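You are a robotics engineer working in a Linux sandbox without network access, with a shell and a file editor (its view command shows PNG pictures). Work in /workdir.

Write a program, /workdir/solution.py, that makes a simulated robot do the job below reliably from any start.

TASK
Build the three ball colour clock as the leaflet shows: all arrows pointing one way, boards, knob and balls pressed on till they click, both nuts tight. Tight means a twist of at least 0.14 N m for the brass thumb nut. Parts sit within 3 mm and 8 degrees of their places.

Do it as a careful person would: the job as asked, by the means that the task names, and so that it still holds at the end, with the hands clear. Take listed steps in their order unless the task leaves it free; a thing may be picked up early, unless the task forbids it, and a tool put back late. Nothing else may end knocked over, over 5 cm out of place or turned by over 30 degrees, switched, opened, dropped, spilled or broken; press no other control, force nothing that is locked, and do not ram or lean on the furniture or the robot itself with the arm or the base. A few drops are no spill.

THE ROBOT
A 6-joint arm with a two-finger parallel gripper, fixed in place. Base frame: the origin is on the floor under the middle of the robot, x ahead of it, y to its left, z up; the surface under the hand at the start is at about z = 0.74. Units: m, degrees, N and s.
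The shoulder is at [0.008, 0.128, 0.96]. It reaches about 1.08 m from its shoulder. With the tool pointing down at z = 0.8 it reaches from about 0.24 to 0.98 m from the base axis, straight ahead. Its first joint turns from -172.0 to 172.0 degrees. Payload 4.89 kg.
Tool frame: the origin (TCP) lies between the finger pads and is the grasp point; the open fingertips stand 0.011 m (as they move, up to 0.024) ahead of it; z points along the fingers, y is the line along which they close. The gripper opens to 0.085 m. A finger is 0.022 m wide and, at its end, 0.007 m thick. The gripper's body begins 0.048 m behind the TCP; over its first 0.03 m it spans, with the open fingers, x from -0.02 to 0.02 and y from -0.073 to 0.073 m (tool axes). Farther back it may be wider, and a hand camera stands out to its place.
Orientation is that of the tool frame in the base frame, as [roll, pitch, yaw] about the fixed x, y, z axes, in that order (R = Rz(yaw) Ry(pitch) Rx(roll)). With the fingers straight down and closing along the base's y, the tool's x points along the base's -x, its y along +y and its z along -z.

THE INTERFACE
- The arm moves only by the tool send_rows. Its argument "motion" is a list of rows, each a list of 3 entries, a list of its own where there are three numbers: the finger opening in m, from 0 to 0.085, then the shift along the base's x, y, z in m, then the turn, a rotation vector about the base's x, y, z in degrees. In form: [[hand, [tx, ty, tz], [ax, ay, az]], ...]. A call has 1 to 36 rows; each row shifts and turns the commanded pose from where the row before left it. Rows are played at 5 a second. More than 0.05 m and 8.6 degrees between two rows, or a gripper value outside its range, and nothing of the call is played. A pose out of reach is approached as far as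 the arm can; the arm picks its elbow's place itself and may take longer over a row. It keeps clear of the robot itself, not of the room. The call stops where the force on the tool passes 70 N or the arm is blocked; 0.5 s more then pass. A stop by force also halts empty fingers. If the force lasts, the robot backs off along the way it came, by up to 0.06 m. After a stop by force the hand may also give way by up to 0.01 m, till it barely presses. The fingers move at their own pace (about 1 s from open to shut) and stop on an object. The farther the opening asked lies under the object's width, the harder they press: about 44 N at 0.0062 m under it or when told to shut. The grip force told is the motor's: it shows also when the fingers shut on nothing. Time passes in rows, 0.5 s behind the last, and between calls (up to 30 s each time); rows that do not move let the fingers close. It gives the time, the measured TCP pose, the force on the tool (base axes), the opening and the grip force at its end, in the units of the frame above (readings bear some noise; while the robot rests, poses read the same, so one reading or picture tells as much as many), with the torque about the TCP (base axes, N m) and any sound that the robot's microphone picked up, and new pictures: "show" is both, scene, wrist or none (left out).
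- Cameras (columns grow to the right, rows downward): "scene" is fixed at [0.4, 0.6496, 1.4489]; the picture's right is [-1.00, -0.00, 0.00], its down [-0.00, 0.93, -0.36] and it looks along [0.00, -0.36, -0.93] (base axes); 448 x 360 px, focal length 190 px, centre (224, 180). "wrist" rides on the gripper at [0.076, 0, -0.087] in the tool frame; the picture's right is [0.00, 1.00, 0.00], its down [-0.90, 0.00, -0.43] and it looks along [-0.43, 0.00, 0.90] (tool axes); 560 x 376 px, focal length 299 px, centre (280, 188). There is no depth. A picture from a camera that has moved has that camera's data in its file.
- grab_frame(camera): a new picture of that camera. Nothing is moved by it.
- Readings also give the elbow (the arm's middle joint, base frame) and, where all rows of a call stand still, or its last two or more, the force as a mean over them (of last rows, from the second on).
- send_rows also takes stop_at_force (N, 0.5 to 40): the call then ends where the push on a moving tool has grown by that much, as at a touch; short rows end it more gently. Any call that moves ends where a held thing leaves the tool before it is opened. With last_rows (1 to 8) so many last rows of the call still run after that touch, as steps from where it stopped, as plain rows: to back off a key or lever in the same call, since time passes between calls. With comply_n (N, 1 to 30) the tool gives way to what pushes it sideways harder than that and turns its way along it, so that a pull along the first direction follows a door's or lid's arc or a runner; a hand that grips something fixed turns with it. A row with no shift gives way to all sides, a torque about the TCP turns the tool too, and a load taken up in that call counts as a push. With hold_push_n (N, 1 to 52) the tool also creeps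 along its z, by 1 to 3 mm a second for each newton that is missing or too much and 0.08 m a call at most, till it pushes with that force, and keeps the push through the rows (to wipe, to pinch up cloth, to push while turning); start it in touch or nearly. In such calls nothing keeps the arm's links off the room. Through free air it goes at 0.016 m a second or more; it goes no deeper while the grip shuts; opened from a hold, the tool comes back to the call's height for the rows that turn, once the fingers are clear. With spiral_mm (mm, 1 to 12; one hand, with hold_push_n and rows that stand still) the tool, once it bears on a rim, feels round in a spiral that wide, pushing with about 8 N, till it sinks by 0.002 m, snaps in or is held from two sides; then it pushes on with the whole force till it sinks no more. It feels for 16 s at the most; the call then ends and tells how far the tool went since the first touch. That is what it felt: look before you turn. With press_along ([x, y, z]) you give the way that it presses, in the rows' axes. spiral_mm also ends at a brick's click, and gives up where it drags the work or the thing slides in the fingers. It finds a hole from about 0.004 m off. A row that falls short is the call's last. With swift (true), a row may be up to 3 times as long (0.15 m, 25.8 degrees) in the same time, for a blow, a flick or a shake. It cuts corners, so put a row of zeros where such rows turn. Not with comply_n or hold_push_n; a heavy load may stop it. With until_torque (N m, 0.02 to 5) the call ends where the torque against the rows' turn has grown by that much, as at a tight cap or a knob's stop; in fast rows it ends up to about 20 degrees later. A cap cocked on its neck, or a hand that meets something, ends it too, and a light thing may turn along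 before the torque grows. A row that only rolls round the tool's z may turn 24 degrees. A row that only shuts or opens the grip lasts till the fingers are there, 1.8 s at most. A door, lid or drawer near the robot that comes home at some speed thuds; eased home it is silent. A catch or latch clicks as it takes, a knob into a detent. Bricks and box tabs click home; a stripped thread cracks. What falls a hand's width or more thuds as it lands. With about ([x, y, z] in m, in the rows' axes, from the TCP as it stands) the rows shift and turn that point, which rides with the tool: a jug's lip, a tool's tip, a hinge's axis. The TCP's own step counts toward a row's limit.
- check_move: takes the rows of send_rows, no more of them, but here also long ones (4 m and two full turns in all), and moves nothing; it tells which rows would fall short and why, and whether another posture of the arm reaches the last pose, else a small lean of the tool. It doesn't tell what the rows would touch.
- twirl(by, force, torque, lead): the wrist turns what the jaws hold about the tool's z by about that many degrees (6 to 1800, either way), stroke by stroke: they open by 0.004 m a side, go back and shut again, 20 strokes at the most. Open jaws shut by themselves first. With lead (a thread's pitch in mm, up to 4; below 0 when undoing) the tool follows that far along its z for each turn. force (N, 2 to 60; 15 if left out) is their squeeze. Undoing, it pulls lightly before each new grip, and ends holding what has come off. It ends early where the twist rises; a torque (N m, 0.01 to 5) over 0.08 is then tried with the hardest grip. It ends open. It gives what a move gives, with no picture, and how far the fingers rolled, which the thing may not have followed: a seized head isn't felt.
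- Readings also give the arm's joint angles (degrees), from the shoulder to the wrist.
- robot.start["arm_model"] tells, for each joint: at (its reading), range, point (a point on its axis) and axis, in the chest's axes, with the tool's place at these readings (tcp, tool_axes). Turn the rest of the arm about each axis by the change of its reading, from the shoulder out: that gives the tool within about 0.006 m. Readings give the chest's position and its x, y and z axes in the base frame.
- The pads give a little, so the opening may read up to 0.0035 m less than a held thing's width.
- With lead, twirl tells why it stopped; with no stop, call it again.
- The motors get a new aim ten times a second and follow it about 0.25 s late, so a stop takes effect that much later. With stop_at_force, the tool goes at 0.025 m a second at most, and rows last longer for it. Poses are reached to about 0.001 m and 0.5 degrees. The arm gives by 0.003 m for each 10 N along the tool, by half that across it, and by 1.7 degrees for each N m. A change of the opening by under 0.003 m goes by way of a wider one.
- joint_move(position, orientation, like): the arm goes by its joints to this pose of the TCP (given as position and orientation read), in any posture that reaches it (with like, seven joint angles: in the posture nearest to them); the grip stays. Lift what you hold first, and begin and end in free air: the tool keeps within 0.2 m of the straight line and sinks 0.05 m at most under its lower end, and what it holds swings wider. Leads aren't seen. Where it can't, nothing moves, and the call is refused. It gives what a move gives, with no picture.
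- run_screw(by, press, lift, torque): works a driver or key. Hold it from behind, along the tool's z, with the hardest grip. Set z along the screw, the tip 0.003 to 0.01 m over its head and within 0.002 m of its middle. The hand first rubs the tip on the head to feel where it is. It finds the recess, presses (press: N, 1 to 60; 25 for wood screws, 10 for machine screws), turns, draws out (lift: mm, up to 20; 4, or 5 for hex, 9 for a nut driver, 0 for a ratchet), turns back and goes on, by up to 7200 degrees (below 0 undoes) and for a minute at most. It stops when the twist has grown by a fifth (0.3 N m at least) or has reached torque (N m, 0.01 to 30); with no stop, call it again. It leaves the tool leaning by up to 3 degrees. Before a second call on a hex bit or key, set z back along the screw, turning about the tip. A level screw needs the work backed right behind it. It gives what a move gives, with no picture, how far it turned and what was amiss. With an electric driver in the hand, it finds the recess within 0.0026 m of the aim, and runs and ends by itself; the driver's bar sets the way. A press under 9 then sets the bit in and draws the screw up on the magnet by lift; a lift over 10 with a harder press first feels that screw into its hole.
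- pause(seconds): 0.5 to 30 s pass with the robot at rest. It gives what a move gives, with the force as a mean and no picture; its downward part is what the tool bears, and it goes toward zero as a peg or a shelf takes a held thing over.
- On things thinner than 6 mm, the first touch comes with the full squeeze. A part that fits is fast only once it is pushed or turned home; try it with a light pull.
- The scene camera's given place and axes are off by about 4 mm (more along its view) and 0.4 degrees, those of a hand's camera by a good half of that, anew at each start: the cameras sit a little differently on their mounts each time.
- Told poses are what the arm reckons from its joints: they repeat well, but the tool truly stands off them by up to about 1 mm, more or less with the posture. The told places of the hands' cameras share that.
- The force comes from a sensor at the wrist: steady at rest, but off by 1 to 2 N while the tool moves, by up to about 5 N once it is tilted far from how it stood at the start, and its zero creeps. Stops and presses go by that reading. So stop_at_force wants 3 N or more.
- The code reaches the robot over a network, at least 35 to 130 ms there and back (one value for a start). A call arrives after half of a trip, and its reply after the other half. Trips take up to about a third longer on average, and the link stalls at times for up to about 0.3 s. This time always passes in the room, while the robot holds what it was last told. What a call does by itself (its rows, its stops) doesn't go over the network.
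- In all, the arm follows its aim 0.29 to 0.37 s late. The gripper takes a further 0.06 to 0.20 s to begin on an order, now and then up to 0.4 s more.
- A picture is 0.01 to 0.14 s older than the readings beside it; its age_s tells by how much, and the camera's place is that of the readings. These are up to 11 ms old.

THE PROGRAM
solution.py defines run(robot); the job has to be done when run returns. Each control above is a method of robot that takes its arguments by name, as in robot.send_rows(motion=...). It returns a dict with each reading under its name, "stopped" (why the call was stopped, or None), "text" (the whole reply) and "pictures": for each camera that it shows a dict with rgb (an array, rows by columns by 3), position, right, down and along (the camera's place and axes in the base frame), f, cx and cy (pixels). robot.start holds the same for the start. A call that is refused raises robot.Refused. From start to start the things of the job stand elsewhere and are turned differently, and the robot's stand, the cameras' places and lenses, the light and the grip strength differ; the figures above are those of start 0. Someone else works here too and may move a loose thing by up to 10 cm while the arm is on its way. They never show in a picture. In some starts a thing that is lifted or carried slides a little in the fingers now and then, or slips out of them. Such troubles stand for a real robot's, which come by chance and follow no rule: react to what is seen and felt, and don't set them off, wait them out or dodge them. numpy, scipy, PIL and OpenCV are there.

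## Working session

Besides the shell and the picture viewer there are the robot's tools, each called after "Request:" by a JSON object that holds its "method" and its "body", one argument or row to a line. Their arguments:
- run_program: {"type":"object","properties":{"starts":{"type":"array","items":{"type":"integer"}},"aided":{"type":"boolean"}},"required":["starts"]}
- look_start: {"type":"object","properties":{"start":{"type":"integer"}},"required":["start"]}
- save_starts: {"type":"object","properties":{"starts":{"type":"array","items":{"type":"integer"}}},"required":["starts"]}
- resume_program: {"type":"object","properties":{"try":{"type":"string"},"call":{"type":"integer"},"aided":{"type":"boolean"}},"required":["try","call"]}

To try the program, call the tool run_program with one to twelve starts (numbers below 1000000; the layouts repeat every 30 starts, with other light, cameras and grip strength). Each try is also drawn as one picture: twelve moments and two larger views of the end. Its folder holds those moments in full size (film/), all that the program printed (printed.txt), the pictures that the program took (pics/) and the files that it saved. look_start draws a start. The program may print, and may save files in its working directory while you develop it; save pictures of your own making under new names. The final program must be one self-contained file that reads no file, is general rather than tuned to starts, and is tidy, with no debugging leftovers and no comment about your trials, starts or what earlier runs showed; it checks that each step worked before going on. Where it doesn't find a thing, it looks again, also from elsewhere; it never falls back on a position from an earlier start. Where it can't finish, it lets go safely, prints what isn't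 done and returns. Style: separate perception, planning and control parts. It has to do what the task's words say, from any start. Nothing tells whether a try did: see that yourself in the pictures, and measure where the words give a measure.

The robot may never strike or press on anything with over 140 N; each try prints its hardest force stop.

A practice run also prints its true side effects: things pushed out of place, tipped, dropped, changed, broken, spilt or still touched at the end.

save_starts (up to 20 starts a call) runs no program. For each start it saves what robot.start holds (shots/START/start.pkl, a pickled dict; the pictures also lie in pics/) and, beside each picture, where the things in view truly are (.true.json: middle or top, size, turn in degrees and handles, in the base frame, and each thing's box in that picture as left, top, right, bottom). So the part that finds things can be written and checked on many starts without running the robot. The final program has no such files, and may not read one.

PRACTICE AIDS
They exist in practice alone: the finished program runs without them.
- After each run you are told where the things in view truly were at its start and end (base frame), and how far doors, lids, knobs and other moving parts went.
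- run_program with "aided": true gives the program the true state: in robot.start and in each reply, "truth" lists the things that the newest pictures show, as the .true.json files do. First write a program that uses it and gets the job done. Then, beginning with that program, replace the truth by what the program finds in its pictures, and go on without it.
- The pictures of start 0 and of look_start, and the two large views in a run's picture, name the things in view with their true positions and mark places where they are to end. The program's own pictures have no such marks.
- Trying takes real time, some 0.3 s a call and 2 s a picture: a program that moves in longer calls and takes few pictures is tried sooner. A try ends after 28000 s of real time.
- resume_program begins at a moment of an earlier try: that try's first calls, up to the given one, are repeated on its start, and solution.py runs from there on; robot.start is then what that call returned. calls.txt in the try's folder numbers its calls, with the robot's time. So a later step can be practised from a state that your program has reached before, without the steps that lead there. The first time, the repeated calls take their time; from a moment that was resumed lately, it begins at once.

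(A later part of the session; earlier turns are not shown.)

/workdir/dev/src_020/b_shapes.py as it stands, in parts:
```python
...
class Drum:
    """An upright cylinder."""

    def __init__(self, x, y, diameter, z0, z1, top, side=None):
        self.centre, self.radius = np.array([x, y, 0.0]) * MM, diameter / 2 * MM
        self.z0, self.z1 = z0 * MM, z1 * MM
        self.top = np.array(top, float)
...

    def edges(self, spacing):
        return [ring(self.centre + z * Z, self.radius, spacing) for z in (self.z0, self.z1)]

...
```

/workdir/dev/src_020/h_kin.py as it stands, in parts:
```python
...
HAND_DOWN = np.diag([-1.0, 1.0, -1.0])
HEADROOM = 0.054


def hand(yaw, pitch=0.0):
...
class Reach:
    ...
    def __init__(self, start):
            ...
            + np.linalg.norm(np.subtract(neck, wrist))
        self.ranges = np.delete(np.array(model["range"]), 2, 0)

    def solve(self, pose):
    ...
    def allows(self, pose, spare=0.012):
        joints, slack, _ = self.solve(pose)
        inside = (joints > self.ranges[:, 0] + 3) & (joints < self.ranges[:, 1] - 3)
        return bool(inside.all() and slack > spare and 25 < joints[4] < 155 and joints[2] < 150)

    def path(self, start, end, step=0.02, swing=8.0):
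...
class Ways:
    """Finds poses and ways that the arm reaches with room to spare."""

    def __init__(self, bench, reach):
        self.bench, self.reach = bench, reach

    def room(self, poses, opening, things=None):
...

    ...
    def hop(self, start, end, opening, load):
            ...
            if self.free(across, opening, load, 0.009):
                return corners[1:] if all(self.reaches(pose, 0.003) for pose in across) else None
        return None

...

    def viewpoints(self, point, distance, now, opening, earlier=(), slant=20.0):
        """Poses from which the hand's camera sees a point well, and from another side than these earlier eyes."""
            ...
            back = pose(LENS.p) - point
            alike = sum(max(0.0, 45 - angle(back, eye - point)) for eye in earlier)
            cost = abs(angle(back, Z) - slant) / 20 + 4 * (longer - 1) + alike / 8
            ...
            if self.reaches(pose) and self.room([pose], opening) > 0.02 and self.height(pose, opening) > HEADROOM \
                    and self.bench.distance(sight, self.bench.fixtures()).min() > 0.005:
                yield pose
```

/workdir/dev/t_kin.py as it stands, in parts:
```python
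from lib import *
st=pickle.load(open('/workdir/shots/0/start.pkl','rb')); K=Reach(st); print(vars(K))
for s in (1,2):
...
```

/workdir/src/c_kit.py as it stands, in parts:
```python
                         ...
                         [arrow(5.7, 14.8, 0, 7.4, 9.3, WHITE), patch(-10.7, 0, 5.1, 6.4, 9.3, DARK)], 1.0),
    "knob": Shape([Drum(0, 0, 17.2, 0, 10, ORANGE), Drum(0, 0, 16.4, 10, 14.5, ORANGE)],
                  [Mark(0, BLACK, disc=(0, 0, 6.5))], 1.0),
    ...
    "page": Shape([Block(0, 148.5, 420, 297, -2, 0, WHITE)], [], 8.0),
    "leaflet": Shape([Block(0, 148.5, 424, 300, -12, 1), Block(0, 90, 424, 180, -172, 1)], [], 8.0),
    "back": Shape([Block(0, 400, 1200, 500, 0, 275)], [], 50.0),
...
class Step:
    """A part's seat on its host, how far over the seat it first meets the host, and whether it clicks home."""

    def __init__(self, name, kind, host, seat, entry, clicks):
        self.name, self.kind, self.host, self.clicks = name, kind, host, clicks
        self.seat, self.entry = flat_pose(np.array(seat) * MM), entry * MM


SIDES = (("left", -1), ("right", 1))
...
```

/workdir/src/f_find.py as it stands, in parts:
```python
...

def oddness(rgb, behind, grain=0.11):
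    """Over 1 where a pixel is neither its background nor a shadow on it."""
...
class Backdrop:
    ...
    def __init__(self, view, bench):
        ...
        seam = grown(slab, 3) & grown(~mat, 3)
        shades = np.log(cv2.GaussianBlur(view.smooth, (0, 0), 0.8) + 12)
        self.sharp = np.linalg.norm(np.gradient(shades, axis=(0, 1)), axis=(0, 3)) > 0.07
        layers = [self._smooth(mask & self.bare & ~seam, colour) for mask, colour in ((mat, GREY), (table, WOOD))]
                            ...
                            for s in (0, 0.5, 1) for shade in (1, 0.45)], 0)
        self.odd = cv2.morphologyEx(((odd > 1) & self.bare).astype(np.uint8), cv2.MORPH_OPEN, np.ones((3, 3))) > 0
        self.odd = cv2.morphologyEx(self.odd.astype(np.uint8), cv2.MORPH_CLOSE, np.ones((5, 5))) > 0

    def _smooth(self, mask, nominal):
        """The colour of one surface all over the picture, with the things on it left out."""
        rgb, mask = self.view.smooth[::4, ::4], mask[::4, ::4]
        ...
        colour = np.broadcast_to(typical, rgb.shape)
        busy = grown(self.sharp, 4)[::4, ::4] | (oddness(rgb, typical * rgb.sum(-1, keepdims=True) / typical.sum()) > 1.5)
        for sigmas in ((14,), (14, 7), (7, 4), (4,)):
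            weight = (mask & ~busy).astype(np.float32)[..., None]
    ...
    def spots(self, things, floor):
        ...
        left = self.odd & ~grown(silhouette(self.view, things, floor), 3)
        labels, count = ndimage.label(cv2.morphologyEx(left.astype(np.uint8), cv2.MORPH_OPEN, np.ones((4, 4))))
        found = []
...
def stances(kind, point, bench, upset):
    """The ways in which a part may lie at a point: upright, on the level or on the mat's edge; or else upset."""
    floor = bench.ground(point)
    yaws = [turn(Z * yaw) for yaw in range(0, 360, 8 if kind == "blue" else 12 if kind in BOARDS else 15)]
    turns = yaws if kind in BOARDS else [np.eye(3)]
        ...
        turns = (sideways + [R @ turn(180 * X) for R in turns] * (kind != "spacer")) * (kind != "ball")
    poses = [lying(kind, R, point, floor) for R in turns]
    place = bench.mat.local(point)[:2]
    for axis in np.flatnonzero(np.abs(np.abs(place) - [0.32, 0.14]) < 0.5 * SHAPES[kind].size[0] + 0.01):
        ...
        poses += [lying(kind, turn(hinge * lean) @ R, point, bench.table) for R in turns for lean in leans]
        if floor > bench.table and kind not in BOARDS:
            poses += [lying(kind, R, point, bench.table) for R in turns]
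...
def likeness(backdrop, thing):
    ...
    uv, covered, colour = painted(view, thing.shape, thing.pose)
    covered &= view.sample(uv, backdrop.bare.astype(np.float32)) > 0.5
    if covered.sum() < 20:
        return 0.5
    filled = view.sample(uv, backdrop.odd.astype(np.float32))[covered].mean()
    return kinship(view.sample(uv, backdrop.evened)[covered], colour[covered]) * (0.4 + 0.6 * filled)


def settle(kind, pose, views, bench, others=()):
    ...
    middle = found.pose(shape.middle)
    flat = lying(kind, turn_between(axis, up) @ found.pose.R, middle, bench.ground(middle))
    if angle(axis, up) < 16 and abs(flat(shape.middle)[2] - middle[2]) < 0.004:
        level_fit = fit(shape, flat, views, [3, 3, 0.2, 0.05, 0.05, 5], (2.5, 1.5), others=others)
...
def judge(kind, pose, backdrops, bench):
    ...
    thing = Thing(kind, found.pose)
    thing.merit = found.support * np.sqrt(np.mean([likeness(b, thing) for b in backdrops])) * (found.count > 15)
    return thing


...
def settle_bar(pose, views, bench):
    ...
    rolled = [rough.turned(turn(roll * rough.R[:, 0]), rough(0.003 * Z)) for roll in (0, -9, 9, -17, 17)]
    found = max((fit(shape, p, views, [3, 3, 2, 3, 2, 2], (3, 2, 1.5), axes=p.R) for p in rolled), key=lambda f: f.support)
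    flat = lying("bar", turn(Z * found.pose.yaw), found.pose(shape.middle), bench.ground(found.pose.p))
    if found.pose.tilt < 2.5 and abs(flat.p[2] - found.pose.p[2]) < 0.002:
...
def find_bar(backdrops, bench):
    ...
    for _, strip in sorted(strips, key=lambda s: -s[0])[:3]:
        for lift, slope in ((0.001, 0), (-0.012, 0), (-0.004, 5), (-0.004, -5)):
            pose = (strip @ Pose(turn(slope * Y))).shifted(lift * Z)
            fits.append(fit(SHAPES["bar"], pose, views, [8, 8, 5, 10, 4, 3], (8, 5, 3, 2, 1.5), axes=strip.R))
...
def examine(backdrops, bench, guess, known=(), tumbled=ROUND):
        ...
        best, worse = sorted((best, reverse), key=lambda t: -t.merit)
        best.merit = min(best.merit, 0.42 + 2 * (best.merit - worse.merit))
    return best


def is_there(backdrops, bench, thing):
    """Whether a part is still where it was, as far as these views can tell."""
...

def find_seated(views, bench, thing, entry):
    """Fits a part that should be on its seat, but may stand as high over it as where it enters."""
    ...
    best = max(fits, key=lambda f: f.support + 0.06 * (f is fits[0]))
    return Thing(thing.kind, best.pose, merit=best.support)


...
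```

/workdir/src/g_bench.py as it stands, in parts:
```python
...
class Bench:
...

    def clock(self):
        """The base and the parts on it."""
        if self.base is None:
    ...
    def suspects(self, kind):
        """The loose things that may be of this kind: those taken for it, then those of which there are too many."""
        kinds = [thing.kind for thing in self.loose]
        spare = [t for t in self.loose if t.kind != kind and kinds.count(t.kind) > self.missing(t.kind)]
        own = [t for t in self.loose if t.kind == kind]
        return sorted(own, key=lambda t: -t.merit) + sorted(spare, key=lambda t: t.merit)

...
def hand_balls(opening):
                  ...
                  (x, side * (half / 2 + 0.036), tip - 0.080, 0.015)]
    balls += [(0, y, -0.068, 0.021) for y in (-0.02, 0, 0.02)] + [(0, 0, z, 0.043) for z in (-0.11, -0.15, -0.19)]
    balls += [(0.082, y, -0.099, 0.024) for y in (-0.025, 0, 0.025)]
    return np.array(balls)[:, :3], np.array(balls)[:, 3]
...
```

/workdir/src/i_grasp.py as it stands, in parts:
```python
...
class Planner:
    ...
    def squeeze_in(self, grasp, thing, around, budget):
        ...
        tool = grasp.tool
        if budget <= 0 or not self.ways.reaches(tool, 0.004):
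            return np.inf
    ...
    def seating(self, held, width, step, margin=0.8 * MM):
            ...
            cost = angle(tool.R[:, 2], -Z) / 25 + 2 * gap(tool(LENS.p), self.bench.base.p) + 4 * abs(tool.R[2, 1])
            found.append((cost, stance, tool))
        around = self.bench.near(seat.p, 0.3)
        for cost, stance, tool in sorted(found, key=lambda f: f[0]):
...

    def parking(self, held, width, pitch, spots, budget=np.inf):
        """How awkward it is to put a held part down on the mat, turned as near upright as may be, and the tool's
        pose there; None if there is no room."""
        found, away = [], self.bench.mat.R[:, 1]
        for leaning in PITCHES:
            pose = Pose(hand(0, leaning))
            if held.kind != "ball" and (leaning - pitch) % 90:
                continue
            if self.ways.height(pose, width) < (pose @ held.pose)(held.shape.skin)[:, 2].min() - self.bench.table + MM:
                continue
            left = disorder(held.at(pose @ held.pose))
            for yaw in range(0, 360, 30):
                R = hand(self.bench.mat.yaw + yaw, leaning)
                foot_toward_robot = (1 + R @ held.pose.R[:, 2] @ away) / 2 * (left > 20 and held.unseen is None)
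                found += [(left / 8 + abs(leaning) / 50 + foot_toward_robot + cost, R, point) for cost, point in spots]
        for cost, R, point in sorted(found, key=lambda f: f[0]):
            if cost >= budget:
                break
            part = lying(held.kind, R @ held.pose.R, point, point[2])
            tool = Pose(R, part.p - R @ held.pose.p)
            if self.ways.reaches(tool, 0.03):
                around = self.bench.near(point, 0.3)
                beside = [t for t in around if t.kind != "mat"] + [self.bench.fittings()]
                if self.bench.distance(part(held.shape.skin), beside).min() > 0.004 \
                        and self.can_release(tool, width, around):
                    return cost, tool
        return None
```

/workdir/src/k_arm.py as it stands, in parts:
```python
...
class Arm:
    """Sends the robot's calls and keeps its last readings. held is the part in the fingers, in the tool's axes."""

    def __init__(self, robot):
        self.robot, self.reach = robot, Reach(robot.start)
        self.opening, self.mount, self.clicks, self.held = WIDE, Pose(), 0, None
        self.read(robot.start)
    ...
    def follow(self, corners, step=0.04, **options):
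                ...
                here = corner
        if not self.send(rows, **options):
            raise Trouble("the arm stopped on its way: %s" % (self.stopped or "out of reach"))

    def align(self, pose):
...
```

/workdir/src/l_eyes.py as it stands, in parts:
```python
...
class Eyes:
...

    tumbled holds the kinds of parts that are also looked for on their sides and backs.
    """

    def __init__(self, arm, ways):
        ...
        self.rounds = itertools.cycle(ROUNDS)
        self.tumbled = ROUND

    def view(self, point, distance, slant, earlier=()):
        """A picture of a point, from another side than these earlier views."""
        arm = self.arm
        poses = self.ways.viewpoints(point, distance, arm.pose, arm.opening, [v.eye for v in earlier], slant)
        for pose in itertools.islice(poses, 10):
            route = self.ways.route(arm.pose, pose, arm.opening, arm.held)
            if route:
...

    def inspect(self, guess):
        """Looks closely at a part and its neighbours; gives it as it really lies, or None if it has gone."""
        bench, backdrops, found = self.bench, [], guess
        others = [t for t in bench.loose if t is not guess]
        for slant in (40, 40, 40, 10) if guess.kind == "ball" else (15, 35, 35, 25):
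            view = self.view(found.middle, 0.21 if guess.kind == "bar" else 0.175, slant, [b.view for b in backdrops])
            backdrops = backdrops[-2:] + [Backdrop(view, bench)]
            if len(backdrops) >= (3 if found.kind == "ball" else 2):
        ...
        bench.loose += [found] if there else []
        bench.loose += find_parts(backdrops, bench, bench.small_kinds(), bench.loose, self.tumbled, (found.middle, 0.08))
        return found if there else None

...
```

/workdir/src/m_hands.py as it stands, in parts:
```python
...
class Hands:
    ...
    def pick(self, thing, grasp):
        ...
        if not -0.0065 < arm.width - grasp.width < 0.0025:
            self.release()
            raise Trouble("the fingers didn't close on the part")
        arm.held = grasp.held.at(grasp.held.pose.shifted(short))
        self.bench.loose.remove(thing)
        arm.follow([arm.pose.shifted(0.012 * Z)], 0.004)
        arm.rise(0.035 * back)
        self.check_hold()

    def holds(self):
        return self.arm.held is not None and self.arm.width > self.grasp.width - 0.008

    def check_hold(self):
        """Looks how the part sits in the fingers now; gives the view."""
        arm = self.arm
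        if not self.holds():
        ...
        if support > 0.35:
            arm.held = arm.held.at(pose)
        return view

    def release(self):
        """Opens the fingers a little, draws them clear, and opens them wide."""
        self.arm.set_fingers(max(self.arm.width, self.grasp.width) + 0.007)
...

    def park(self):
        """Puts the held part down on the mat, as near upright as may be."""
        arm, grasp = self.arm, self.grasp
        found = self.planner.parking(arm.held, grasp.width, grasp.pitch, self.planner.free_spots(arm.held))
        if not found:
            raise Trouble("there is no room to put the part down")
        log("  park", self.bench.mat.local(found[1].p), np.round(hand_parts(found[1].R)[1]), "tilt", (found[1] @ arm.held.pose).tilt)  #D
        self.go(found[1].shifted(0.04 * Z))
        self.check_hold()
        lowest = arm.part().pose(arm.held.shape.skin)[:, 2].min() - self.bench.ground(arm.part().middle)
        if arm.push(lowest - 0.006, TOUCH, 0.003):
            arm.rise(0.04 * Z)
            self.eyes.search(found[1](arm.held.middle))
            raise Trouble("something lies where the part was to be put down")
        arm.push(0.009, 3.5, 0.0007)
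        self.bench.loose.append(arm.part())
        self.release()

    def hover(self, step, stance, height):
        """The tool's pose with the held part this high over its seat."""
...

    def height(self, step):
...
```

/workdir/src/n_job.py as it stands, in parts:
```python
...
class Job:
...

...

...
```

```bash
cd /workdir/dev; cp -r ../src src_021; cat ed.py; cat > p1.py <<'E'
from ed import *
edit('b_shapes.py',[
('''    """An upright cylinder."""

    def __init__(self, x, y, diameter, z0, z1, top, side=None):
        self.centre, self.radius = np.array([x, y, 0.0]) * MM, diameter / 2 * MM
''','''    """An upright cylinder. rims tells which of its ends (0 the lower, 1 the upper) have a sharp edge."""

    def __init__(self, x, y, diameter, z0, z1, top, side=None, rims=(0, 1)):
        self.centre, self.radius, self.rims = np.array([x, y, 0.0]) * MM, diameter / 2 * MM, rims
'''),
("return [ring(self.centre + z * Z, self.radius, spacing) for z in (self.z0, self.z1)]",
 "return [ring(self.centre + (self.z0, self.z1)[end] * Z, self.radius, spacing) for end in self.rims]"),
])
edit('c_kit.py',[
("Shape([Drum(0, 0, 17.2, 0, 10, ORANGE), Drum(0, 0, 16.4, 10, 14.5, ORANGE)],","Shape([Drum(0, 0, 17.2, 0, 11.5, ORANGE, rims=[0]), Drum(0, 0, 16.2, 11.5, 14, ORANGE, rims=[1])],"),
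('''Shape([Block(0, 148.5, 424, 300, -12, 1), Block(0, 90, 424, 180, -172, 1)], [], 8.0),''',
 '''Shape([Block(0, 148.5, 424, 300, -12, 3), Block(0, 90, 424, 180, -172, 3),
                      Block(0, 185, 424, 230, -12, 7), Block(0, 230, 424, 140, -12, 11)], [], 8.0),'''),
('''    """A part's seat on its host, how far over the seat it first meets the host, and whether it clicks home."""
''','''    """A part's seat on its host, how far over the seat it first meets the host, and whether it clicks home.

    Lower than caught over its seat, the part can't be standing on top of the host.
    """
'''),
("        self.seat, self.entry = flat_pose(np.array(seat) * MM), entry * MM\n",
 "        self.seat, self.entry = flat_pose(np.array(seat) * MM), entry * MM\n        self.caught = 0.004 if kind == \"ball\" else self.entry - 0.0018\n"),
])
edit('g_bench.py',[
('''    def clock(self):
''','''    def over_base(self, point):
        return self.base is not None and bool((np.abs(self.base.local(point)[:2]) < [0.11, 0.063]).all())

    def floors(self, point):
        """The heights at which a part may lie about a point: the ground's, or those of the clock's broad faces."""
        if not self.over_base(point):
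            return [self.ground(point)]
        eye = np.array([point[0], point[1], self.table + 5.0])
        around = np.stack(np.meshgrid(*[spread(-0.01, 0.01, 0.004)] * 2, -5.0), -1).reshape(-1, 3)
        depths = Group(self.clock()).cast(eye, unit(around), False)[0]
        heights, counts = np.unique(np.round(np.maximum(eye[2] - depths, self.ground(point)), 3), return_counts=True)
        return [heights[i] for i in np.argsort(-counts)[:2]]

    def sunk(self, thing):
        """How deep a thing would be in the table, the mat or the clock."""
        solid = [Thing("slab", self.mat)] + self.clock() * self.over_base(thing.middle)
        return -self.distance(thing.pose(thing.shape.skin), solid).min()

    def clock(self):
'''),
('''        """The loose things that may be of this kind: those taken for it, then those of which there are too many."""''',
 '''        """The loose things that may be of this kind: those taken for it, then those of which there are too many.

        One that lies on the clock comes first.
        """'''),
("return sorted(own, key=lambda t: -t.merit) + sorted","return sorted(own, key=lambda t: -t.merit - self.over_base(t.middle)) + sorted"),
("    balls += [(0, y, -0.068, 0.021) for y in (-0.02, 0, 0.02)] + [(0, 0, z, 0.043) for z in (-0.11, -0.15, -0.19)]\n",
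 "    balls += [(0, y, -0.068, 0.021) for y in (-0.02, 0, 0.02)] + [(0, 0, -0.11, 0.043)]\n"
 "    balls += [(*0.04 * level(a)[:2], z, 0.02) for a in range(0, 360, 36) for z in (-0.123, -0.148, -0.173, -0.2)]\n"),
])
edit('h_kin.py',[
("HEADROOM = 0.054\n","HEADROOM = 0.054\nCLEAR_OF_ITSELF = np.array([[-180, 180], [-15, 180], [-180, 154], [-360, 360], [21, 159], [-180, 180]])\n"),
('''        self.ranges = np.delete(np.array(model["range"]), 2, 0)
''','''        self.ranges = np.clip(np.delete(np.array(model["range"]), 2, 0), *CLEAR_OF_ITSELF.T[..., None])
'''),
('''        joints, slack, _ = self.solve(pose)
        inside = (joints > self.ranges[:, 0] + 3) & (joints < self.ranges[:, 1] - 3)
        return bool(inside.all() and slack > spare and 25 < joints[4] < 155 and joints[2] < 150)
''','''        """Whether the arm gets to a pose with that length to spare, and with its joints well inside their ranges."""
        joints, slack, _ = self.solve(pose)
        inside = np.minimum(joints - self.ranges[:, 0], self.ranges[:, 1] - joints).min()
        return bool(slack > spare and inside > min(8.0, 1500 * spare - 1))
'''),
('''    """Finds poses and ways that the arm reaches with room to spare."""

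    def __init__(self, bench, reach):
        self.bench, self.reach = bench, reach
''','''    """Finds poses and ways that the arm reaches with room to spare. balked lists poses that have given trouble."""

    def __init__(self, bench, reach, balked=()):
        self.bench, self.reach, self.balked = bench, reach, balked

    def shuns(self, pose):
        return any(max(np.divide(pose.apart(bad), (0.045, 12))) < 1 for bad in self.balked)
'''),
("if all(self.reaches(pose, 0.003) for pose in across) else None","if all(self.reaches(pose, 0.002) for pose in across[2:]) else None"),
("    def viewpoints(self, point, distance, now, opening, earlier=(), slant=20.0):","    def viewpoints(self, point, distance, now, opening, earlier, slant, apart):"),
("max(0.0, 45 - angle(back, eye - point))","max(0.0, apart - angle(back, eye - point))"),
("                    and self.bench.distance(sight, self.bench.fixtures()).min() > 0.005:","                    and self.bench.distance(sight, self.bench.fixtures()).min() > 0.005 and not self.shuns(pose):"),
])
edit('i_grasp.py',[
("        if budget <= 0 or not self.ways.reaches(tool, 0.004):","        if budget <= 0 or not self.ways.reaches(tool, 0.004) or self.ways.shuns(tool):"),
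("            found.append((cost, stance, tool))\n","            found.append((cost + self.ways.shuns(tool.shifted(step.entry * Z)), stance, tool))\n"),
])
block('i_grasp.py','    def parking(self','@@END',None) if False else None
s=open('/workdir/src/i_grasp.py').read()
i=s.index('    def parking(self')
s=s[:i]+'''    def parking(self, held, width, pitch, spots, budget=np.inf):
        """How awkward it is to put a held part down on the mat, turned as near upright as may be, and the tool's
        pose there; None if there is no room. If the fingers stand out under the part, it has to drop that far."""
        found, away = [], self.bench.mat.R[:, 1]
        for leaning in PITCHES:
            pose = Pose(hand(0, leaning), self.bench.table * Z)
            part = held.at(pose @ held.pose)
            foot = part.pose(held.shape.skin)[:, 2].min() - self.bench.table
            drop = max(0.0, foot + MM - self.ways.height(pose, width))
            left, askew = disorder(part), held.kind != "ball" and (leaning - pitch) % 90 != 0
            on_end = abs(part.pose.R[2, 0]) * (held.kind in BOARDS)
            own = left / 8 + abs(leaning) / 50 + 6 * on_end + 30 * askew + (2 + 2 * drop / MM) * (drop > 0)
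            for yaw in range(0, 360, 30) if own < budget else ():
                R = hand(self.bench.mat.yaw + yaw, leaning)
                foot_toward_robot = (1 + R @ held.pose.R[:, 2] @ away) / 2 * (left > 20 and held.unseen is None)
                found += [(own + foot_toward_robot + cost, R, point + drop * Z) for cost, point in spots]
        for cost, R, point in sorted(found, key=lambda f: f[0]):
            if cost >= budget:
                break
            part = lying(held.kind, R @ held.pose.R, point, point[2])
            tool = Pose(R, part.p - R @ held.pose.p)
            if self.ways.reaches(tool, 0.03) and not self.ways.shuns(tool):
                around = self.bench.near(point, 0.3)
                beside = [t for t in around if t.kind != "mat"] + [self.bench.fittings()]
                if self.bench.distance(part(held.shape.skin), beside).min() > 0.004 \\
                        and self.can_release(tool, width, around, 0.5 * MM):
                    return cost, tool
        return None


'''
open('/workdir/src/i_grasp.py','w').write(s)
edit('k_arm.py',[
('''    """Sends the robot's calls and keeps its last readings. held is the part in the fingers, in the tool's axes."""
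''','''    """Sends the robot's calls and keeps its last readings.

    held is the part in the fingers, in the tool's axes; balked lists the poses that have given trouble.
    """
'''),
("self.opening, self.mount, self.clicks, self.held = WIDE, Pose(), 0, None","self.opening, self.mount, self.clicks, self.held, self.balked = WIDE, Pose(), 0, None, []"),
('''        if not self.send(rows, **options):
''','''        if not self.send(rows, **options):
            self.balked.append(corners[-1])
'''),
])
edit('n_job.py',[("ways = Ways(bench, arm.reach)","ways = Ways(bench, arm.reach, arm.balked)")])
E
python3 p1.py; tail -c 300 ../src/i_grasp.py | cat -A | tail -5; head -3 ../src/k_arm.py; cat t6.py; cat data.py
```

```text
def edit(f,pairs):
    f='/workdir/src/'+f; s=open(f).read()
    for a,b in pairs:
        assert a in s,(f,a)
        s=s.replace(a,b)
    open(f,'w').write(s)
def block(f,a,b,new):
    f='/workdir/src/'+f; s=open(f).read(); i=s.index(a); j=s.index(b,i) if b else len(s)
    open(f,'w').write(s[:i]+new+s[j:])
                        and self.can_release(tool, width, around, 0.5 * MM):$
                    return cost, tool$
        return None$
$
$
# ======================================================================== control: the arm

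class Trouble(Exception):
from t2 import *
def one(n):
    d=load(n); start=pickle.load(open(f'/workdir/shots/{n}/start.pkl','rb')); reach=Reach(start); b=d.bench
    B=[Backdrop(v,b) for v in d.survey]; bar=find_bar(B,b); K=[bar] if bar else []; b.loose=K+find_parts(B,b,KINDS,K)
    P=Planner(Ways(b,reach)); out=[]; now=Pose(hand(45),[0.4,0.4,0.9])
    for step in LEAFLET:
        c=[t for t in b.suspects(step.kind) if t.kind==step.kind]
        if c:
            t=c[0]; t0=time.time(); g=P.plan(t,step,now); dt=time.time()-t0
            if g is None: out.append(f'{step.kind} NONE {b.mat.local(t.middle)[:2]} tilt {t.pose.tilt:.0f} {dt:.0f}s')
            elif not g.direct or g.cost>1 or dt>3 or g.opening-g.width<0.007: out.append(f'{step.kind} {"" if g.direct else "STAGE"} tilt {t.pose.tilt:.0f} p{g.pitch} o{g.offset*1000:.0f} c{g.cost:.1f} m{(g.opening-g.width)*500:.0f} {dt:.0f}s')
            b.loose.remove(t)
        b.fitted.append(Thing(step.kind,b.base.inverse()@b.seat(step)))
    return f'{n} {out}'
if __name__=='__main__':
    with mp.Pool(2) as p:
        for r in p.imap(one,[int(a) for a in sys.argv[1:]] or LAY): print(r,flush=True)
from lib import *
NAMES={'clock':'base','black':'bar','cream':'spacer','blue':'blue','red':'red','green':'green','orange':'knob','brass':'nut','white':'ball'}
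LAY=[0,15,1,2,3,4,7,9,10,14,16,19,22,29]
class D_: pass
def load(n):
    f=glob.glob(f'/workdir/runs/01[78]_start{n}/data.pkl')[0]; D=pickle.load(open(f,'rb')); d=D_(); d.n=n
    d.scene=View(D['scene']); d.views=[]
    for tag,pic,tr,R,p,w in D['views']:
        v=View(pic,Pose(R,p),w); v.tag=tag; v.truth=[(NAMES[t['name'].split()[0]],t) for t in tr if t['name'].split()[0] in NAMES]; d.views.append(v)
    d.survey=[v for v in d.views if v.tag in('top','survey')]; d.cal=[v for v in d.views if v.tag=='cal']
    c=f'/workdir/dev/cache{n}.pkl'
    if not os.path.exists(c):
        b=[t for k,t in d.cal[0].truth if k=='base'][0]
        ft,mount=calibrate(SHAPES['base'],flat_pose(b['centre'][:2]+[0.748],b['yaw']),d.cal,Pose())
        for v in d.views: v.mount(mount)
        mat=fit(SHAPES['mat'],find_mat(d.survey),d.survey,[20,20,0.1,.02,.02,3],(2,1.5)); leaf=find_leaflet(d.survey,mat.pose)
        print(n,'base',ft.pose.p*1000,b['centre'],round(ft.pose.tilt,2),np.round(ft.shares,2),'mount',mount.p*1000,'mat',mat.pose.p*1000,round(mat.pose.yaw,2),round(mat.support,2))
        pickle.dump([(q.R,q.p) for q in(mount,ft.pose,mat.pose,leaf)],open(c,'wb'))
    d.mount,d.base,d.mat,d.leaflet=[Pose(*q) for q in pickle.load(open(c,'rb'))]
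    for v in d.views: v.mount(d.mount)
    d.bench=Bench(d.mat); d.bench.base=d.base; d.bench.leaflet=d.leaflet
    d.parts=[]
    for v in d.survey:
        for k,t in v.truth:
            if k!='base' and not any(k==k2 and gap(t['centre'],t2['centre'])<0.01 for k2,t2 in d.parts): d.parts.append((k,t))
    return d
if __name__=='__main__':
    ims=[]
    for n in LAY:
        d=load(n); ims.append(gam(d.survey[1+LAY.index(n)%2*1].rgb,0.8))
    save('a',grid(ims[2:11],3))
```

```bash
cd /workdir/dev; cat > p2.py <<'E'
from ed import *
edit('f_find.py',[
('''        shades = np.log(cv2.GaussianBlur(view.smooth, (0, 0), 0.8) + 12)
''','''        shades = np.log(cv2.GaussianBlur(view.smooth, (0, 0), 0.8) + 12)
'''),
('''    def _smooth(self, mask, nominal):
''','''    def recall(self, earlier, base, bench):
        """Lets pixels of the clock stand out where they differ from an earlier view, in which the base stood so."""
        view = self.view
        uv = np.stack(np.meshgrid(*(np.arange(n) for n in view.size)), -1)
        points = base(bench.base.local(view.at_height(uv, bench.base.p[2] + 0.015)))
        now, then = np.log(view.smooth + 25), np.log(earlier.sample(earlier.pixel(points)) + 25)
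        then += np.median(now - then, (0, 1))
        change = np.maximum(now - cv2.dilate(then, None), cv2.erode(then, None) - now).max(-1)
        clock = grown(silhouette(view, bench.clock(), bench.table), 2) & view.shows(view.at_height(uv, bench.table))
        self.bare |= clock
        self.odd |= closed(opened(clock & (change > 0.07), 2), 9)

    def _smooth(self, mask, nominal):
'''),
('''        self.odd = cv2.morphologyEx(((odd > 1) & self.bare).astype(np.uint8), cv2.MORPH_OPEN, np.ones((3, 3))) > 0
        self.odd = cv2.morphologyEx(self.odd.astype(np.uint8), cv2.MORPH_CLOSE, np.ones((5, 5))) > 0
''','''        self.odd = closed(opened((odd > 1) & self.bare, 3), 5)
'''),
('''def oddness(''','''def opened(mask, size):
    return cv2.morphologyEx(mask.astype(np.uint8), cv2.MORPH_OPEN, np.ones((size, size))) > 0


def closed(mask, size):
    return cv2.morphologyEx(mask.astype(np.uint8), cv2.MORPH_CLOSE, np.ones((size, size))) > 0


def oddness('''),
("ndimage.label(cv2.morphologyEx(left.astype(np.uint8), cv2.MORPH_OPEN, np.ones((4, 4))))","ndimage.label(opened(left, 4))"),
('''        busy = grown(self.sharp, 4)[::4, ::4] | (oddness(rgb, typical * rgb.sum(-1, keepdims=True) / typical.sum()) > 1.5)
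''','''        tinted = oddness(rgb, typical * rgb.sum(-1, keepdims=True) / typical.sum()) > 1.5
        busy = grown(self.sharp, 4)[::4, ::4] | tinted
'''),
('''    floor = bench.ground(point)
    yaws''','''    floors = bench.floors(point)
    yaws'''),
("    poses = [lying(kind, R, point, floor) for R in turns]\n","    poses = [lying(kind, R, point, floor) for R in turns for floor in floors]\n"),
("        if floor > bench.table and kind not in BOARDS:","        if floors[0] > bench.table and kind not in BOARDS:"),
('''    covered &= view.sample(uv, backdrop.bare.astype(np.float32)) > 0.5
    if covered.sum() < 20:
        return 0.5
    filled = view.sample(uv, backdrop.odd.astype(np.float32))[covered].mean()
    return kinship(view.sample(uv, backdrop.evened)[covered], colour[covered]) * (0.4 + 0.6 * filled)
''','''    plain = covered & (view.sample(uv, backdrop.bare.astype(np.float32)) > 0.5)
    if plain.sum() > max(20, 0.3 * covered.sum()):
        covered, filled = plain, view.sample(uv, backdrop.odd.astype(np.float32))[plain].mean()
    elif covered.sum() > 20 and view.shows(thing.middle):
        filled = 0.5
    else:
        return 0.5
    return kinship(view.sample(uv, backdrop.evened)[covered], colour[covered]) * (0.4 + 0.6 * filled)
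'''),
('''    flat = lying(kind, turn_between(axis, up) @ found.pose.R, middle, bench.ground(middle))
''','''    flat = min((lying(kind, turn_between(axis, up) @ found.pose.R, middle, floor) for floor in bench.floors(middle)),
               key=lambda p: abs(p.p[2] - found.pose.p[2]))
'''),
('''    thing.merit = found.support * np.sqrt(np.mean([likeness(b, thing) for b in backdrops])) * (found.count > 15)
''','''    thing.merit = found.support * np.sqrt(np.mean([likeness(b, thing) for b in backdrops])) * (found.count > 15)
    thing.merit *= np.clip(1.5 - bench.sunk(thing) / 0.004, 0.5, 1)
'''),
('''    found = max((fit(shape, p, views, [3, 3, 2, 3, 2, 2], (3, 2, 1.5), axes=p.R) for p in rolled), key=lambda f: f.support)
''','''    fits = [fit(shape, start, views, [3, 3, 2, 3, 2, 2], (3, 2, 1.5), axes=start.R) for start in rolled]
    found = max(fits, key=lambda f: f.support)
'''),
('''        for lift, slope in ((0.001, 0), (-0.012, 0), (-0.004, 5), (-0.004, -5)):
''','''        high = [(lift, slope) for lift in (0.012, 0.024) for slope in (0, -7, 7) if bench.over_base(strip.p)]
        for lift, slope in [(0.001, 0), (-0.012, 0), (-0.004, 5), (-0.004, -5)] + high:
'''),
('''        best.merit = min(best.merit, 0.42 + 2 * (best.merit - worse.merit))
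''','''        best.merit = min(best.merit, 0.42 + 2 * (best.merit - worse.merit))
    elif best.kind in ("knob", "nut") and abs(best.pose.R[2, 2]) > 0.7:
        over = lying(best.kind, best.pose.R @ turn(180 * X), best.middle, bench.floors(best.middle)[0])
        best = max(best, judge(best.kind, over, backdrops, bench), key=lambda t: t.merit + 0.03 * (t.pose.tilt > 90))
'''),
])
edit('l_eyes.py',[
('''    tumbled holds the kinds of parts that are also looked for on their sides and backs.
''','''    tumbled holds the kinds of parts that are also looked for on their sides and backs. memory holds a view of the
    whole clock as it is now, and the base's pose in it.
'''),
("        self.tumbled = ROUND\n","        self.tumbled, self.memory = ROUND, None\n"),
('''    def view(self, point, distance, slant, earlier=()):
        """A picture of a point, from another side than these earlier views."""
        arm = self.arm
        poses = self.ways.viewpoints(point, distance, arm.pose, arm.opening, [v.eye for v in earlier], slant)
        for pose in itertools.islice(poses, 10):
''','''    def view(self, point, distance, slant, earlier=(), apart=45):
        """A picture of a point, from another side than these earlier views."""
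        eyes = [view.eye for view in earlier]
        return self.view_from(self.ways.viewpoints(point, distance, self.arm.pose, self.arm.opening, eyes, slant, apart))

    def view_from(self, poses):
        """A picture from the first of these poses that the hand can get to."""
        arm = self.arm
        for pose in itertools.islice(poses, 12):
'''),
('''    def inspect(self, guess):
''','''    def remember(self):
        """Keeps a picture of the clock, against which a part that falls on it will show."""
        self.memory = self.view(self.bench.base([0, 0, 0.015]), 0.26, 5), self.bench.base

    def trace(self, kind, point):
        """Looks for a part that was lost near a point: on the clock, and on the bench round about."""
        bench, (earlier, base) = self.bench, self.memory
        self.tumbled = SMALL
        for _ in range(2):
            stood = bench.base
            view = self.view_from([bench.base @ base.inverse() @ earlier.tool])
            if not self.track([view]):
                self.regain_base()
            if gap(stood.p, bench.base.p) < 0.002:
                break
        backdrops = [Backdrop(view, bench)]
        backdrops[0].recall(earlier, base, bench)
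        spots = [spot for spot in backdrops[0].spots(bench.loose, bench.table) if bench.over_base(spot[0])]
        log("trace", [(np.round(bench.base.local(s[0]) * 1000), round(s[1] * 1e6)) for s in spots])  #D
        if spots:
            backdrops += [Backdrop(close, bench) for close in self.views(spots[0][0], 0.2, (25, 25))]
            bench.loose += (filter(None, [find_bar(backdrops, bench)]) if kind == "bar" else
                            find_parts(backdrops, bench, [kind], bench.loose, SMALL, (spots[0][0], 0.03)))
        self.search(np.array([*point[:2], bench.ground(point)]))

    def inspect(self, guess):
'''),
('''        for slant in (40, 40, 40, 10) if guess.kind == "ball" else (15, 35, 35, 25):
            view = self.view(found.middle, 0.21 if guess.kind == "bar" else 0.175, slant, [b.view for b in backdrops])
''','''        slants, apart = ((42, 42, 42, 10), 68) if guess.kind == "ball" else ((15, 35, 35, 25), 45)
        for slant in slants:
            earlier = [backdrop.view for backdrop in backdrops]
            view = self.view(found.middle, 0.21 if guess.kind == "bar" else 0.175, slant, earlier, apart)
'''),
('''        bench.loose += find_parts(backdrops, bench, bench.small_kinds(), bench.loose, self.tumbled, (found.middle, 0.08))
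''','''        around = found.middle, 0.08
        bench.loose += find_parts(backdrops, bench, bench.small_kinds(), bench.loose, self.tumbled, around)
'''),
])
edit('m_hands.py',[
('''            self.release()
            raise Trouble("the fingers didn't close on the part")
''','''            arm.balked.append(tool)
            self.release()
            raise Trouble("the fingers didn't close on the part")
'''),
('''        arm.rise(0.035 * back)
        self.check_hold()
''','''        arm.rise(0.035 * back)
        view = self.check_hold()
        if thing.kind in BOARDS and grasp.direct and is_reversed(view, arm.held):
            arm.held = arm.held.at(arm.held.pose @ flat_pose([0, 0, 0], 180))
            raise Trouble("the arrow doesn't point as it seemed to")
'''),
('''    def check_hold(self):
        """Looks how the part sits in the fingers now; gives the view."""
''','''    def check_hold(self, strict=True):
        """Looks how the part sits in the fingers now; gives the view."""
'''),
('''            arm.held = arm.held.at(pose)
        return view
''','''            arm.held = arm.held.at(pose)
        elif support < 0.28 and strict:
            raise Trouble("the part has shifted in the fingers")
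        return view
'''),
("self.height(step) > step.entry - 0.0018:\n                arm.send","self.height(step) > step.caught:\n                arm.send"),
('''            if self.holds() and (arm.clicks > clicks or self.height(step) < step.entry - 0.0018):
                return stance
            arm.rise((0.01 + max(0.0, step.entry - self.height(step))) * Z)
''','''            height = self.height(step)
            unthreaded = step.kind == "nut" and height < 0.0015
            if self.holds() and (arm.clicks > clicks or height < step.caught) and not unthreaded:
                return stance
            arm.rise((0.01 + max(0.0, step.entry - height)) * Z)
            if unthreaded:
                raise Trouble("the nut doesn't meet its thread")
'''),
('''for feel in (0, 3) if step.kind == "ball"''','''for feel in (0, 0) if step.kind == "ball"'''),
])
block('m_hands.py','    def park(self):','    def hover(','''    def park(self):
        """Puts the held part down on the mat, as near upright as may be, and elsewhere if something is in the way."""
        arm, grasp, spots = self.arm, self.grasp, self.planner.free_spots(self.arm.held)
        for last in (False, True):
            found = self.planner.parking(arm.held, grasp.width, grasp.pitch, spots)
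            if not found:
                raise Trouble("there is no room to put the part down")
            log("  park", round(found[0], 1), self.bench.mat.local(found[1].p), np.round(hand_parts(found[1].R)[1]), "tilt", (found[1] @ arm.held.pose).tilt)  #D
            self.go(found[1].shifted(0.04 * Z))
            self.check_hold(False)
            lowest = self.ways.height(arm.pose, arm.width, arm.held) - MAT_TOP
            if not arm.push(lowest - 0.006, TOUCH, 0.003):
                arm.push(0.009, 3.5, 0.0007)
            elif not last:
                spots = [spot for spot in spots if gap(spot[1], arm.part().middle) > 0.05] or spots
                arm.rise(0.04 * Z)
                continue
            break
        self.bench.loose.append(arm.part())
        self.release()

''')
edit('f_find.py',[
('''def find_seated(''','''def is_reversed(view, held):
    """Whether a held board looks more as if it pointed the other way."""
    return find_held(view, held.at(held.pose @ flat_pose([0, 0, 0], 180)))[1] > find_held(view, held)[1] + 0.04


def find_seated('''),
('''    return Thing(thing.kind, best.pose, merit=best.support)
''','''    kin = [kinship(view.sample(uv)[covered], colour[covered]) for view in views
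           for uv, covered, colour in [painted(view, thing.shape, best.pose)] if covered.any()]
    return Thing(thing.kind, best.pose, merit=best.support * min(1.0, 0.5 + 2 * max(kin, default=0.0)))
'''),
])
edit('n_job.py',[
('''            home = found.merit > 0.35 and aside''','''            seen = found.merit > 0.43
            home = seen and aside'''),
('''                self.placed = None
                return
            if found.merit < 0.35 and attempt == 0:
                continue
            if found.merit < 0.35 or aside > 0.004 or height > step.entry:
                bench.loose.append(Thing(step.kind, found.pose))
                self.eyes.tumbled, self.placed = SMALL, None
                raise Trouble("the part isn't on its seat")
''','''                self.placed = self.eyes.memory = None
                return
            if not seen and attempt == 0:
                continue
            if not seen or aside > 0.004 or height > step.entry:
                bench.loose += [found] * seen
                self.placed, self.lost = None, found
                raise Trouble("the part isn't on its seat")
'''),
("        self.placed = None\n\n    def make_room","        self.placed = self.lost = None\n\n    def make_room"),
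('''        if self.placed is None:
            self.take(step)
''','''        if self.eyes.memory is None:
            self.eyes.remember()
        if self.placed is None:
            self.take(step)
'''),
('''            lost = arm.part().middle
            hands.release()
            self.eyes.tumbled = SMALL
            self.eyes.search(np.array([*lost[:2], self.bench.ground(lost)]))
        elif arm.opening < WIDE:
            hands.withdraw()
        elif arm.stopped:
            arm.rise(0.03 * Z)
''','''            self.lost = arm.part()
            hands.release()
        elif arm.opening < WIDE:
            hands.withdraw()
        elif arm.stopped:
            arm.rise(0.03 * Z)
        lost, self.lost = self.lost, None
        if lost:
            self.eyes.trace(lost.kind, lost.middle)
'''),
])
E
python3 p2.py; python3 chk.py; export OMP_NUM_THREADS=1; cat t2.py t3.py; time python3 t6.py
```

```text
undefined set()
unused ['_', 'run']
unknown attrs set()
long [1] lines 7
from data import *
import multiprocessing as mp
cv2.setNumThreads(1)
KINDS=('blue','ball','red','green','nut','knob','spacer')
def err(th,t):
    k=th.kind; e=gap(th.middle,t['centre'])*1000
    ty=abs(wrap(th.pose.yaw-t['yaw'])) if k in BOARDS else abs(wrap(2*(th.pose.yaw-t['yaw'])))/2 if k=='bar' else 0
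    tt=0 if k=='ball' else abs(th.pose.tilt-t['tilt']) if k!='spacer' else abs(abs(90-th.pose.tilt)-abs(90-t['tilt']))
    return e,ty,tt
def one(n):
    d=load(n); t0=time.time(); B=[Backdrop(v,d.bench) for v in d.survey]
    bar=find_bar(B,d.bench); K=[bar] if bar else []; F=K+find_parts(B,d.bench,KINDS,K); out=[]; used=set(); ms=[]
    for k,t in d.parts:
        c=[f for f in F if gap(f.middle,t['centre'])<0.015]
        if not c: out.append(f'MISS {k} {t["tilt"]}'); continue
        f=c[0]; used.add(id(f)); e=err(f,t); ms.append(f.merit)
        if f.kind!=k: out.append(f'WRONG {k}/{t["tilt"]}->{f.kind} {f.merit:.2f}')
        elif e[0]>3.5 or e[1]>8 or e[2]>8: out.append(f'{k}/{t["tilt"]} {np.round(e)} {f.merit:.2f}')
    out+=[f'FALSE {f.kind} {f.merit:.2f} {d.mat.local(f.middle)[:2].round(2)}' for f in F if id(f) not in used]
    return f'{n} t={time.time()-t0:.0f} min={np.sort(ms)[:3].round(2)} {out}'
if __name__=='__main__':
    with mp.Pool(2) as p:
        for r in p.imap(one,[int(a) for a in sys.argv[1:]] or LAY): print(r,flush=True)
from t2 import *
def one(n):
    d=load(n); t0=time.time(); out=[]; ims=[]; st=[]
    for tag in dict.fromkeys(v.tag for v in d.views if '.' in v.tag):
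        V=[v for v in d.views if v.tag==tag]; k=tag.split('.')[0]; aim=V[0].at_height(V[0].centre+[0,-0.17*299],0.755)
        c=[t for kk,t in V[0].truth if kk==k and gap(t['centre'],aim)<0.02]
        if not c or not any(kk==k and gap(t['centre'],c[0]['centre'])<0.003 for kk,t in V[-1].truth): continue
        t=c[0]; B=[Backdrop(v,d.bench) for v in V]
        g=Thing(k,lying(k,turn(Z*(t['yaw']+(2 if k=="bar" else 6))),np.array(t['centre'])+[0.002,0.002,0],t['foot_top_z'][0])); f=examine(B,d.bench,g); msg=None
        if k=='ball':
            h=find_hole(V,f.pose.p)
            if h is not None or t['tilt']>60: out.append(('hole',t['tilt'],None if h is None else round(angle(h,-Z))))
        if not f: msg=f'MISS {k}/{t["tilt"]}'
        else:
            e=err(f,t); st.append((k,f.merit,*e))
            if f.kind!=k: msg=f'WRONG {k}/{t["tilt"]}->{f.kind} {f.merit:.2f}'
            elif e[0]>2.6 or e[1]>3 or e[2]>4 or f.merit<0.5: msg=f'{k}/{t["tilt"]} {np.round(e)} {f.merit:.2f}'
        if msg:
            out.append(msg); r=70 if k in('blue','ball') else 160 if k=='bar' else 42
            im=np.vstack([cv2.resize(draw(v,[Edges(v,f.shape,f.pose).search(1.5)] if f else [],3,(v.pixel(np.array(t['centre'])),r)),(200,200),interpolation=cv2.INTER_AREA) for v in (V*2)[:2]]); cv2.putText(im,f'{n} {msg}',(2,12),0,0.38,(255,255,0)); ims.append(im)
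    return f'{n} t={time.time()-t0:.0f} {out}',ims,st
if __name__=='__main__':
    I=[];S=[]
    with mp.Pool(2) as p:
        for r,ims,st in p.imap(one,[int(a) for a in sys.argv[1:]] or LAY): print(r,flush=True); I+=ims; S+=st
    for k in KINDS+('bar',):
        a=np.array([s[1:] for s in S if s[0]==k]); print(k,len(a),'merit',np.percentile(a[:,0],[0,20,50]).round(2),'err med',np.median(a[:,1:],0).round(1))
    if I: save('a',grid(I[:27],9))
0 ['red  tilt 0 p-8 o3 c3.3 m6 1s', 'nut  tilt 18 p0 o0 c1.0 m6 1s']
15 ['green  tilt 0 p8 o0 c1.1 m6 0s', 'green  tilt 0 p25 o-3 c3.4 m6 0s']
1 ['red  tilt 23 p0 o0 c1.0 m6 0s', 'green STAGE tilt 27 p16 o0 c1.4 m6 0s', 'green  tilt 0 p-25 o3 c3.4 m6 0s']
2 ['nut  tilt 18 p0 o0 c1.1 m6 1s']
3 ['knob  tilt 0 p-8 o0 c2.5 m6 1s']
4 ['knob  tilt 0 p25 o0 c2.7 m3 1s', 'spacer STAGE tilt 82 p25 o-6 c5.0 m6 4s', 'bar  tilt 9 p0 o0 c1.4 m6 0s']
7 ['red  tilt 18 p0 o3 c1.1 m6 0s', 'green  tilt 0 p-16 o0 c2.0 m6 0s', 'green  tilt 0 p-25 o0 c2.9 m6 0s', 'bar  tilt 0 p0 o0 c1.8 m6 0s']
9 ['green  tilt 0 p-8 o0 c2.8 m6 0s', 'spacer STAGE tilt 84 p0 o-6 c3.0 m6 1s', 'nut STAGE tilt 90 p0 o0 c0.0 m6 16s']
10 ['spacer STAGE tilt 90 p25 o-6 c5.2 m6 6s', 'bar  tilt 17 p-8 o0 c2.5 m6 0s']
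14 ['knob  tilt 7 p8 o3 c1.9 m4 1s', 'nut  tilt 47 p0 o0 c3.0 m6 1s']
16 ['green  tilt 0 p-16 o0 c1.8 m6 1s']
19 ['green  tilt 0 p8 o-3 c3.4 m6 0s', 'bar STAGE tilt 0 p0 o0 c0.0 m6 0s', 'nut  tilt 17 p0 o0 c1.6 m6 1s']
22 ['red  tilt 0 p-16 o3 c3.4 m4 0s', 'bar  tilt 17 p0 o0 c2.5 m6 0s']
29 ['spacer STAGE tilt 90 p25 o-6 c5.2 m6 8s', 'bar  tilt 13 p0 o0 c1.6 m6 0s']
real	2m8.004s
user	3m53.138s
sys	0m1.553s
```

```bash
cd /workdir/dev; export OMP_NUM_THREADS=1
cat > t8.py <<'E'
# planner: every kind in every stance, in the middle of the mat and at its far corner, staged till direct
from t2 import *
def one(a):
    kind,name,R=a
    d=load(0); start=pickle.load(open('/workdir/shots/0/start.pkl','rb')); b=d.bench; P=Planner(Ways(b,Reach(start))); now=Pose(hand(45),[0.4,0.4,0.9])
    i=[s.kind for s in LEAFLET].index(kind); step=LEAFLET[i]
    for s in LEAFLET[:i]: b.fitted.append(Thing(s.kind,b.base.inverse()@b.seat(s)))
    out=[]
    for xy,yaw in (((0.2,-0.06),20),((-0.36,0.05),110)):
        p=b.mat([*xy,0]); t=Thing(kind,lying(kind,turn(Z*yaw)@R,p,b.ground(p))); seq=[]
        for n in range(5):
            b.loose=[t]; t0=time.time(); g=P.plan(t,step,now)
            if g is None: seq.append('NONE'); break
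            if g.direct: seq.append(f'direct p{g.pitch}'); break
            b.loose=[]; c,tool=P.parking(g.held,g.width,g.pitch,P.free_spots(g.held)); t=g.held.at(tool@g.held.pose)
            seq.append(f'p{g.pitch} o{g.offset*1000:.0f} c{g.cost:.1f}+{c:.1f} ->t{t.pose.tilt:.0f} {time.time()-t0:.0f}s')
        out.append(' | '.join(seq))
    return f'{kind} {name}: '+'\n      '.join(out)
C=[(k,n,R) for k in ('knob','nut','spacer','green','red','blue') for n,R in (('side',turn(90*X)),('over',turn(180*X))) if (k,n)!=('spacer','over')]
if __name__=='__main__':
    with mp.Pool(2) as p:
        for r in p.imap(one,[c for c in C if len(sys.argv)<2 or c[0] in sys.argv]): print(r,flush=True)
E
time timeout 550 python3 t8.py
```

```text
knob side: p25 o-9 c6.0+1.3 ->t0 6s | direct p0
      p25 o-9 c6.0+1.3 ->t0 5s | direct p0
knob over: p25 o-6 c4.6+12.6 ->t90 53s | p0 o0 c0.0+11.3 ->t90 7s | p0 o0 c0.0+11.3 ->t90 9s | p0 o0 c0.0+11.3 ->t90 8s | p0 o0 c0.0+11.3 ->t90 8s
      p25 o-6 c4.5+12.6 ->t90 36s | p25 o-9 c6.0+1.3 ->t0 8s | direct p0
nut side: p25 o-6 c3.2+1.3 ->t0 6s | direct p0
      p25 o-6 c3.2+1.3 ->t0 6s | direct p0
nut over: p25 o-3 c3.8+12.6 ->t90 36s | p25 o-6 c3.1+1.3 ->t0 8s | direct p0
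      p25 o-3 c3.8+12.6 ->t90 26s | p25 o-6 c3.1+1.3 ->t0 8s | direct p0
spacer side: p25 o-6 c5.2+1.3 ->t0 5s | direct p0
      p25 o-6 c5.2+1.3 ->t180 5s | direct p0
green side: p25 o-9 c4.4+1.3 ->t0 6s | direct p0
      p25 o-9 c4.4+1.3 ->t0 4s | direct p0
green over: p25 o0 c2.6+18.6 ->t90 2s | p25 o-9 c4.7+4.8 ->t0 7s | direct p0
      p25 o0 c2.6+18.6 ->t90 3s | p25 o-9 c4.7+4.8 ->t0 6s | direct p0
red side: p-65 o6 c5.2+0.5 ->t0 6s | direct p0
      p25 o-9 c4.5+1.3 ->t0 6s | direct p0
red over: p25 o0 c2.6+18.6 ->t90 2s | p25 o-9 c4.6+5.2 ->t0 6s | direct p0
      p25 o0 c2.6+18.6 ->t90 3s | p25 o-9 c4.6+5.2 ->t0 6s | direct p0
blue side: p-65 o6 c5.6+0.5 ->t0 3s | direct p0
      p25 o-6 c3.4+3.6 ->t0 3s | direct p0
blue over: p25 o0 c2.2+12.6 ->t90 8s | p25 o-6 c3.4+3.6 ->t0 2s | direct p0
      p25 o0 c2.6+12.6 ->t90 7s | p25 o-6 c3.4+3.6 ->t0 2s | direct p0
real	2m59.030s
user	5m8.698s
sys	0m1.103s
```

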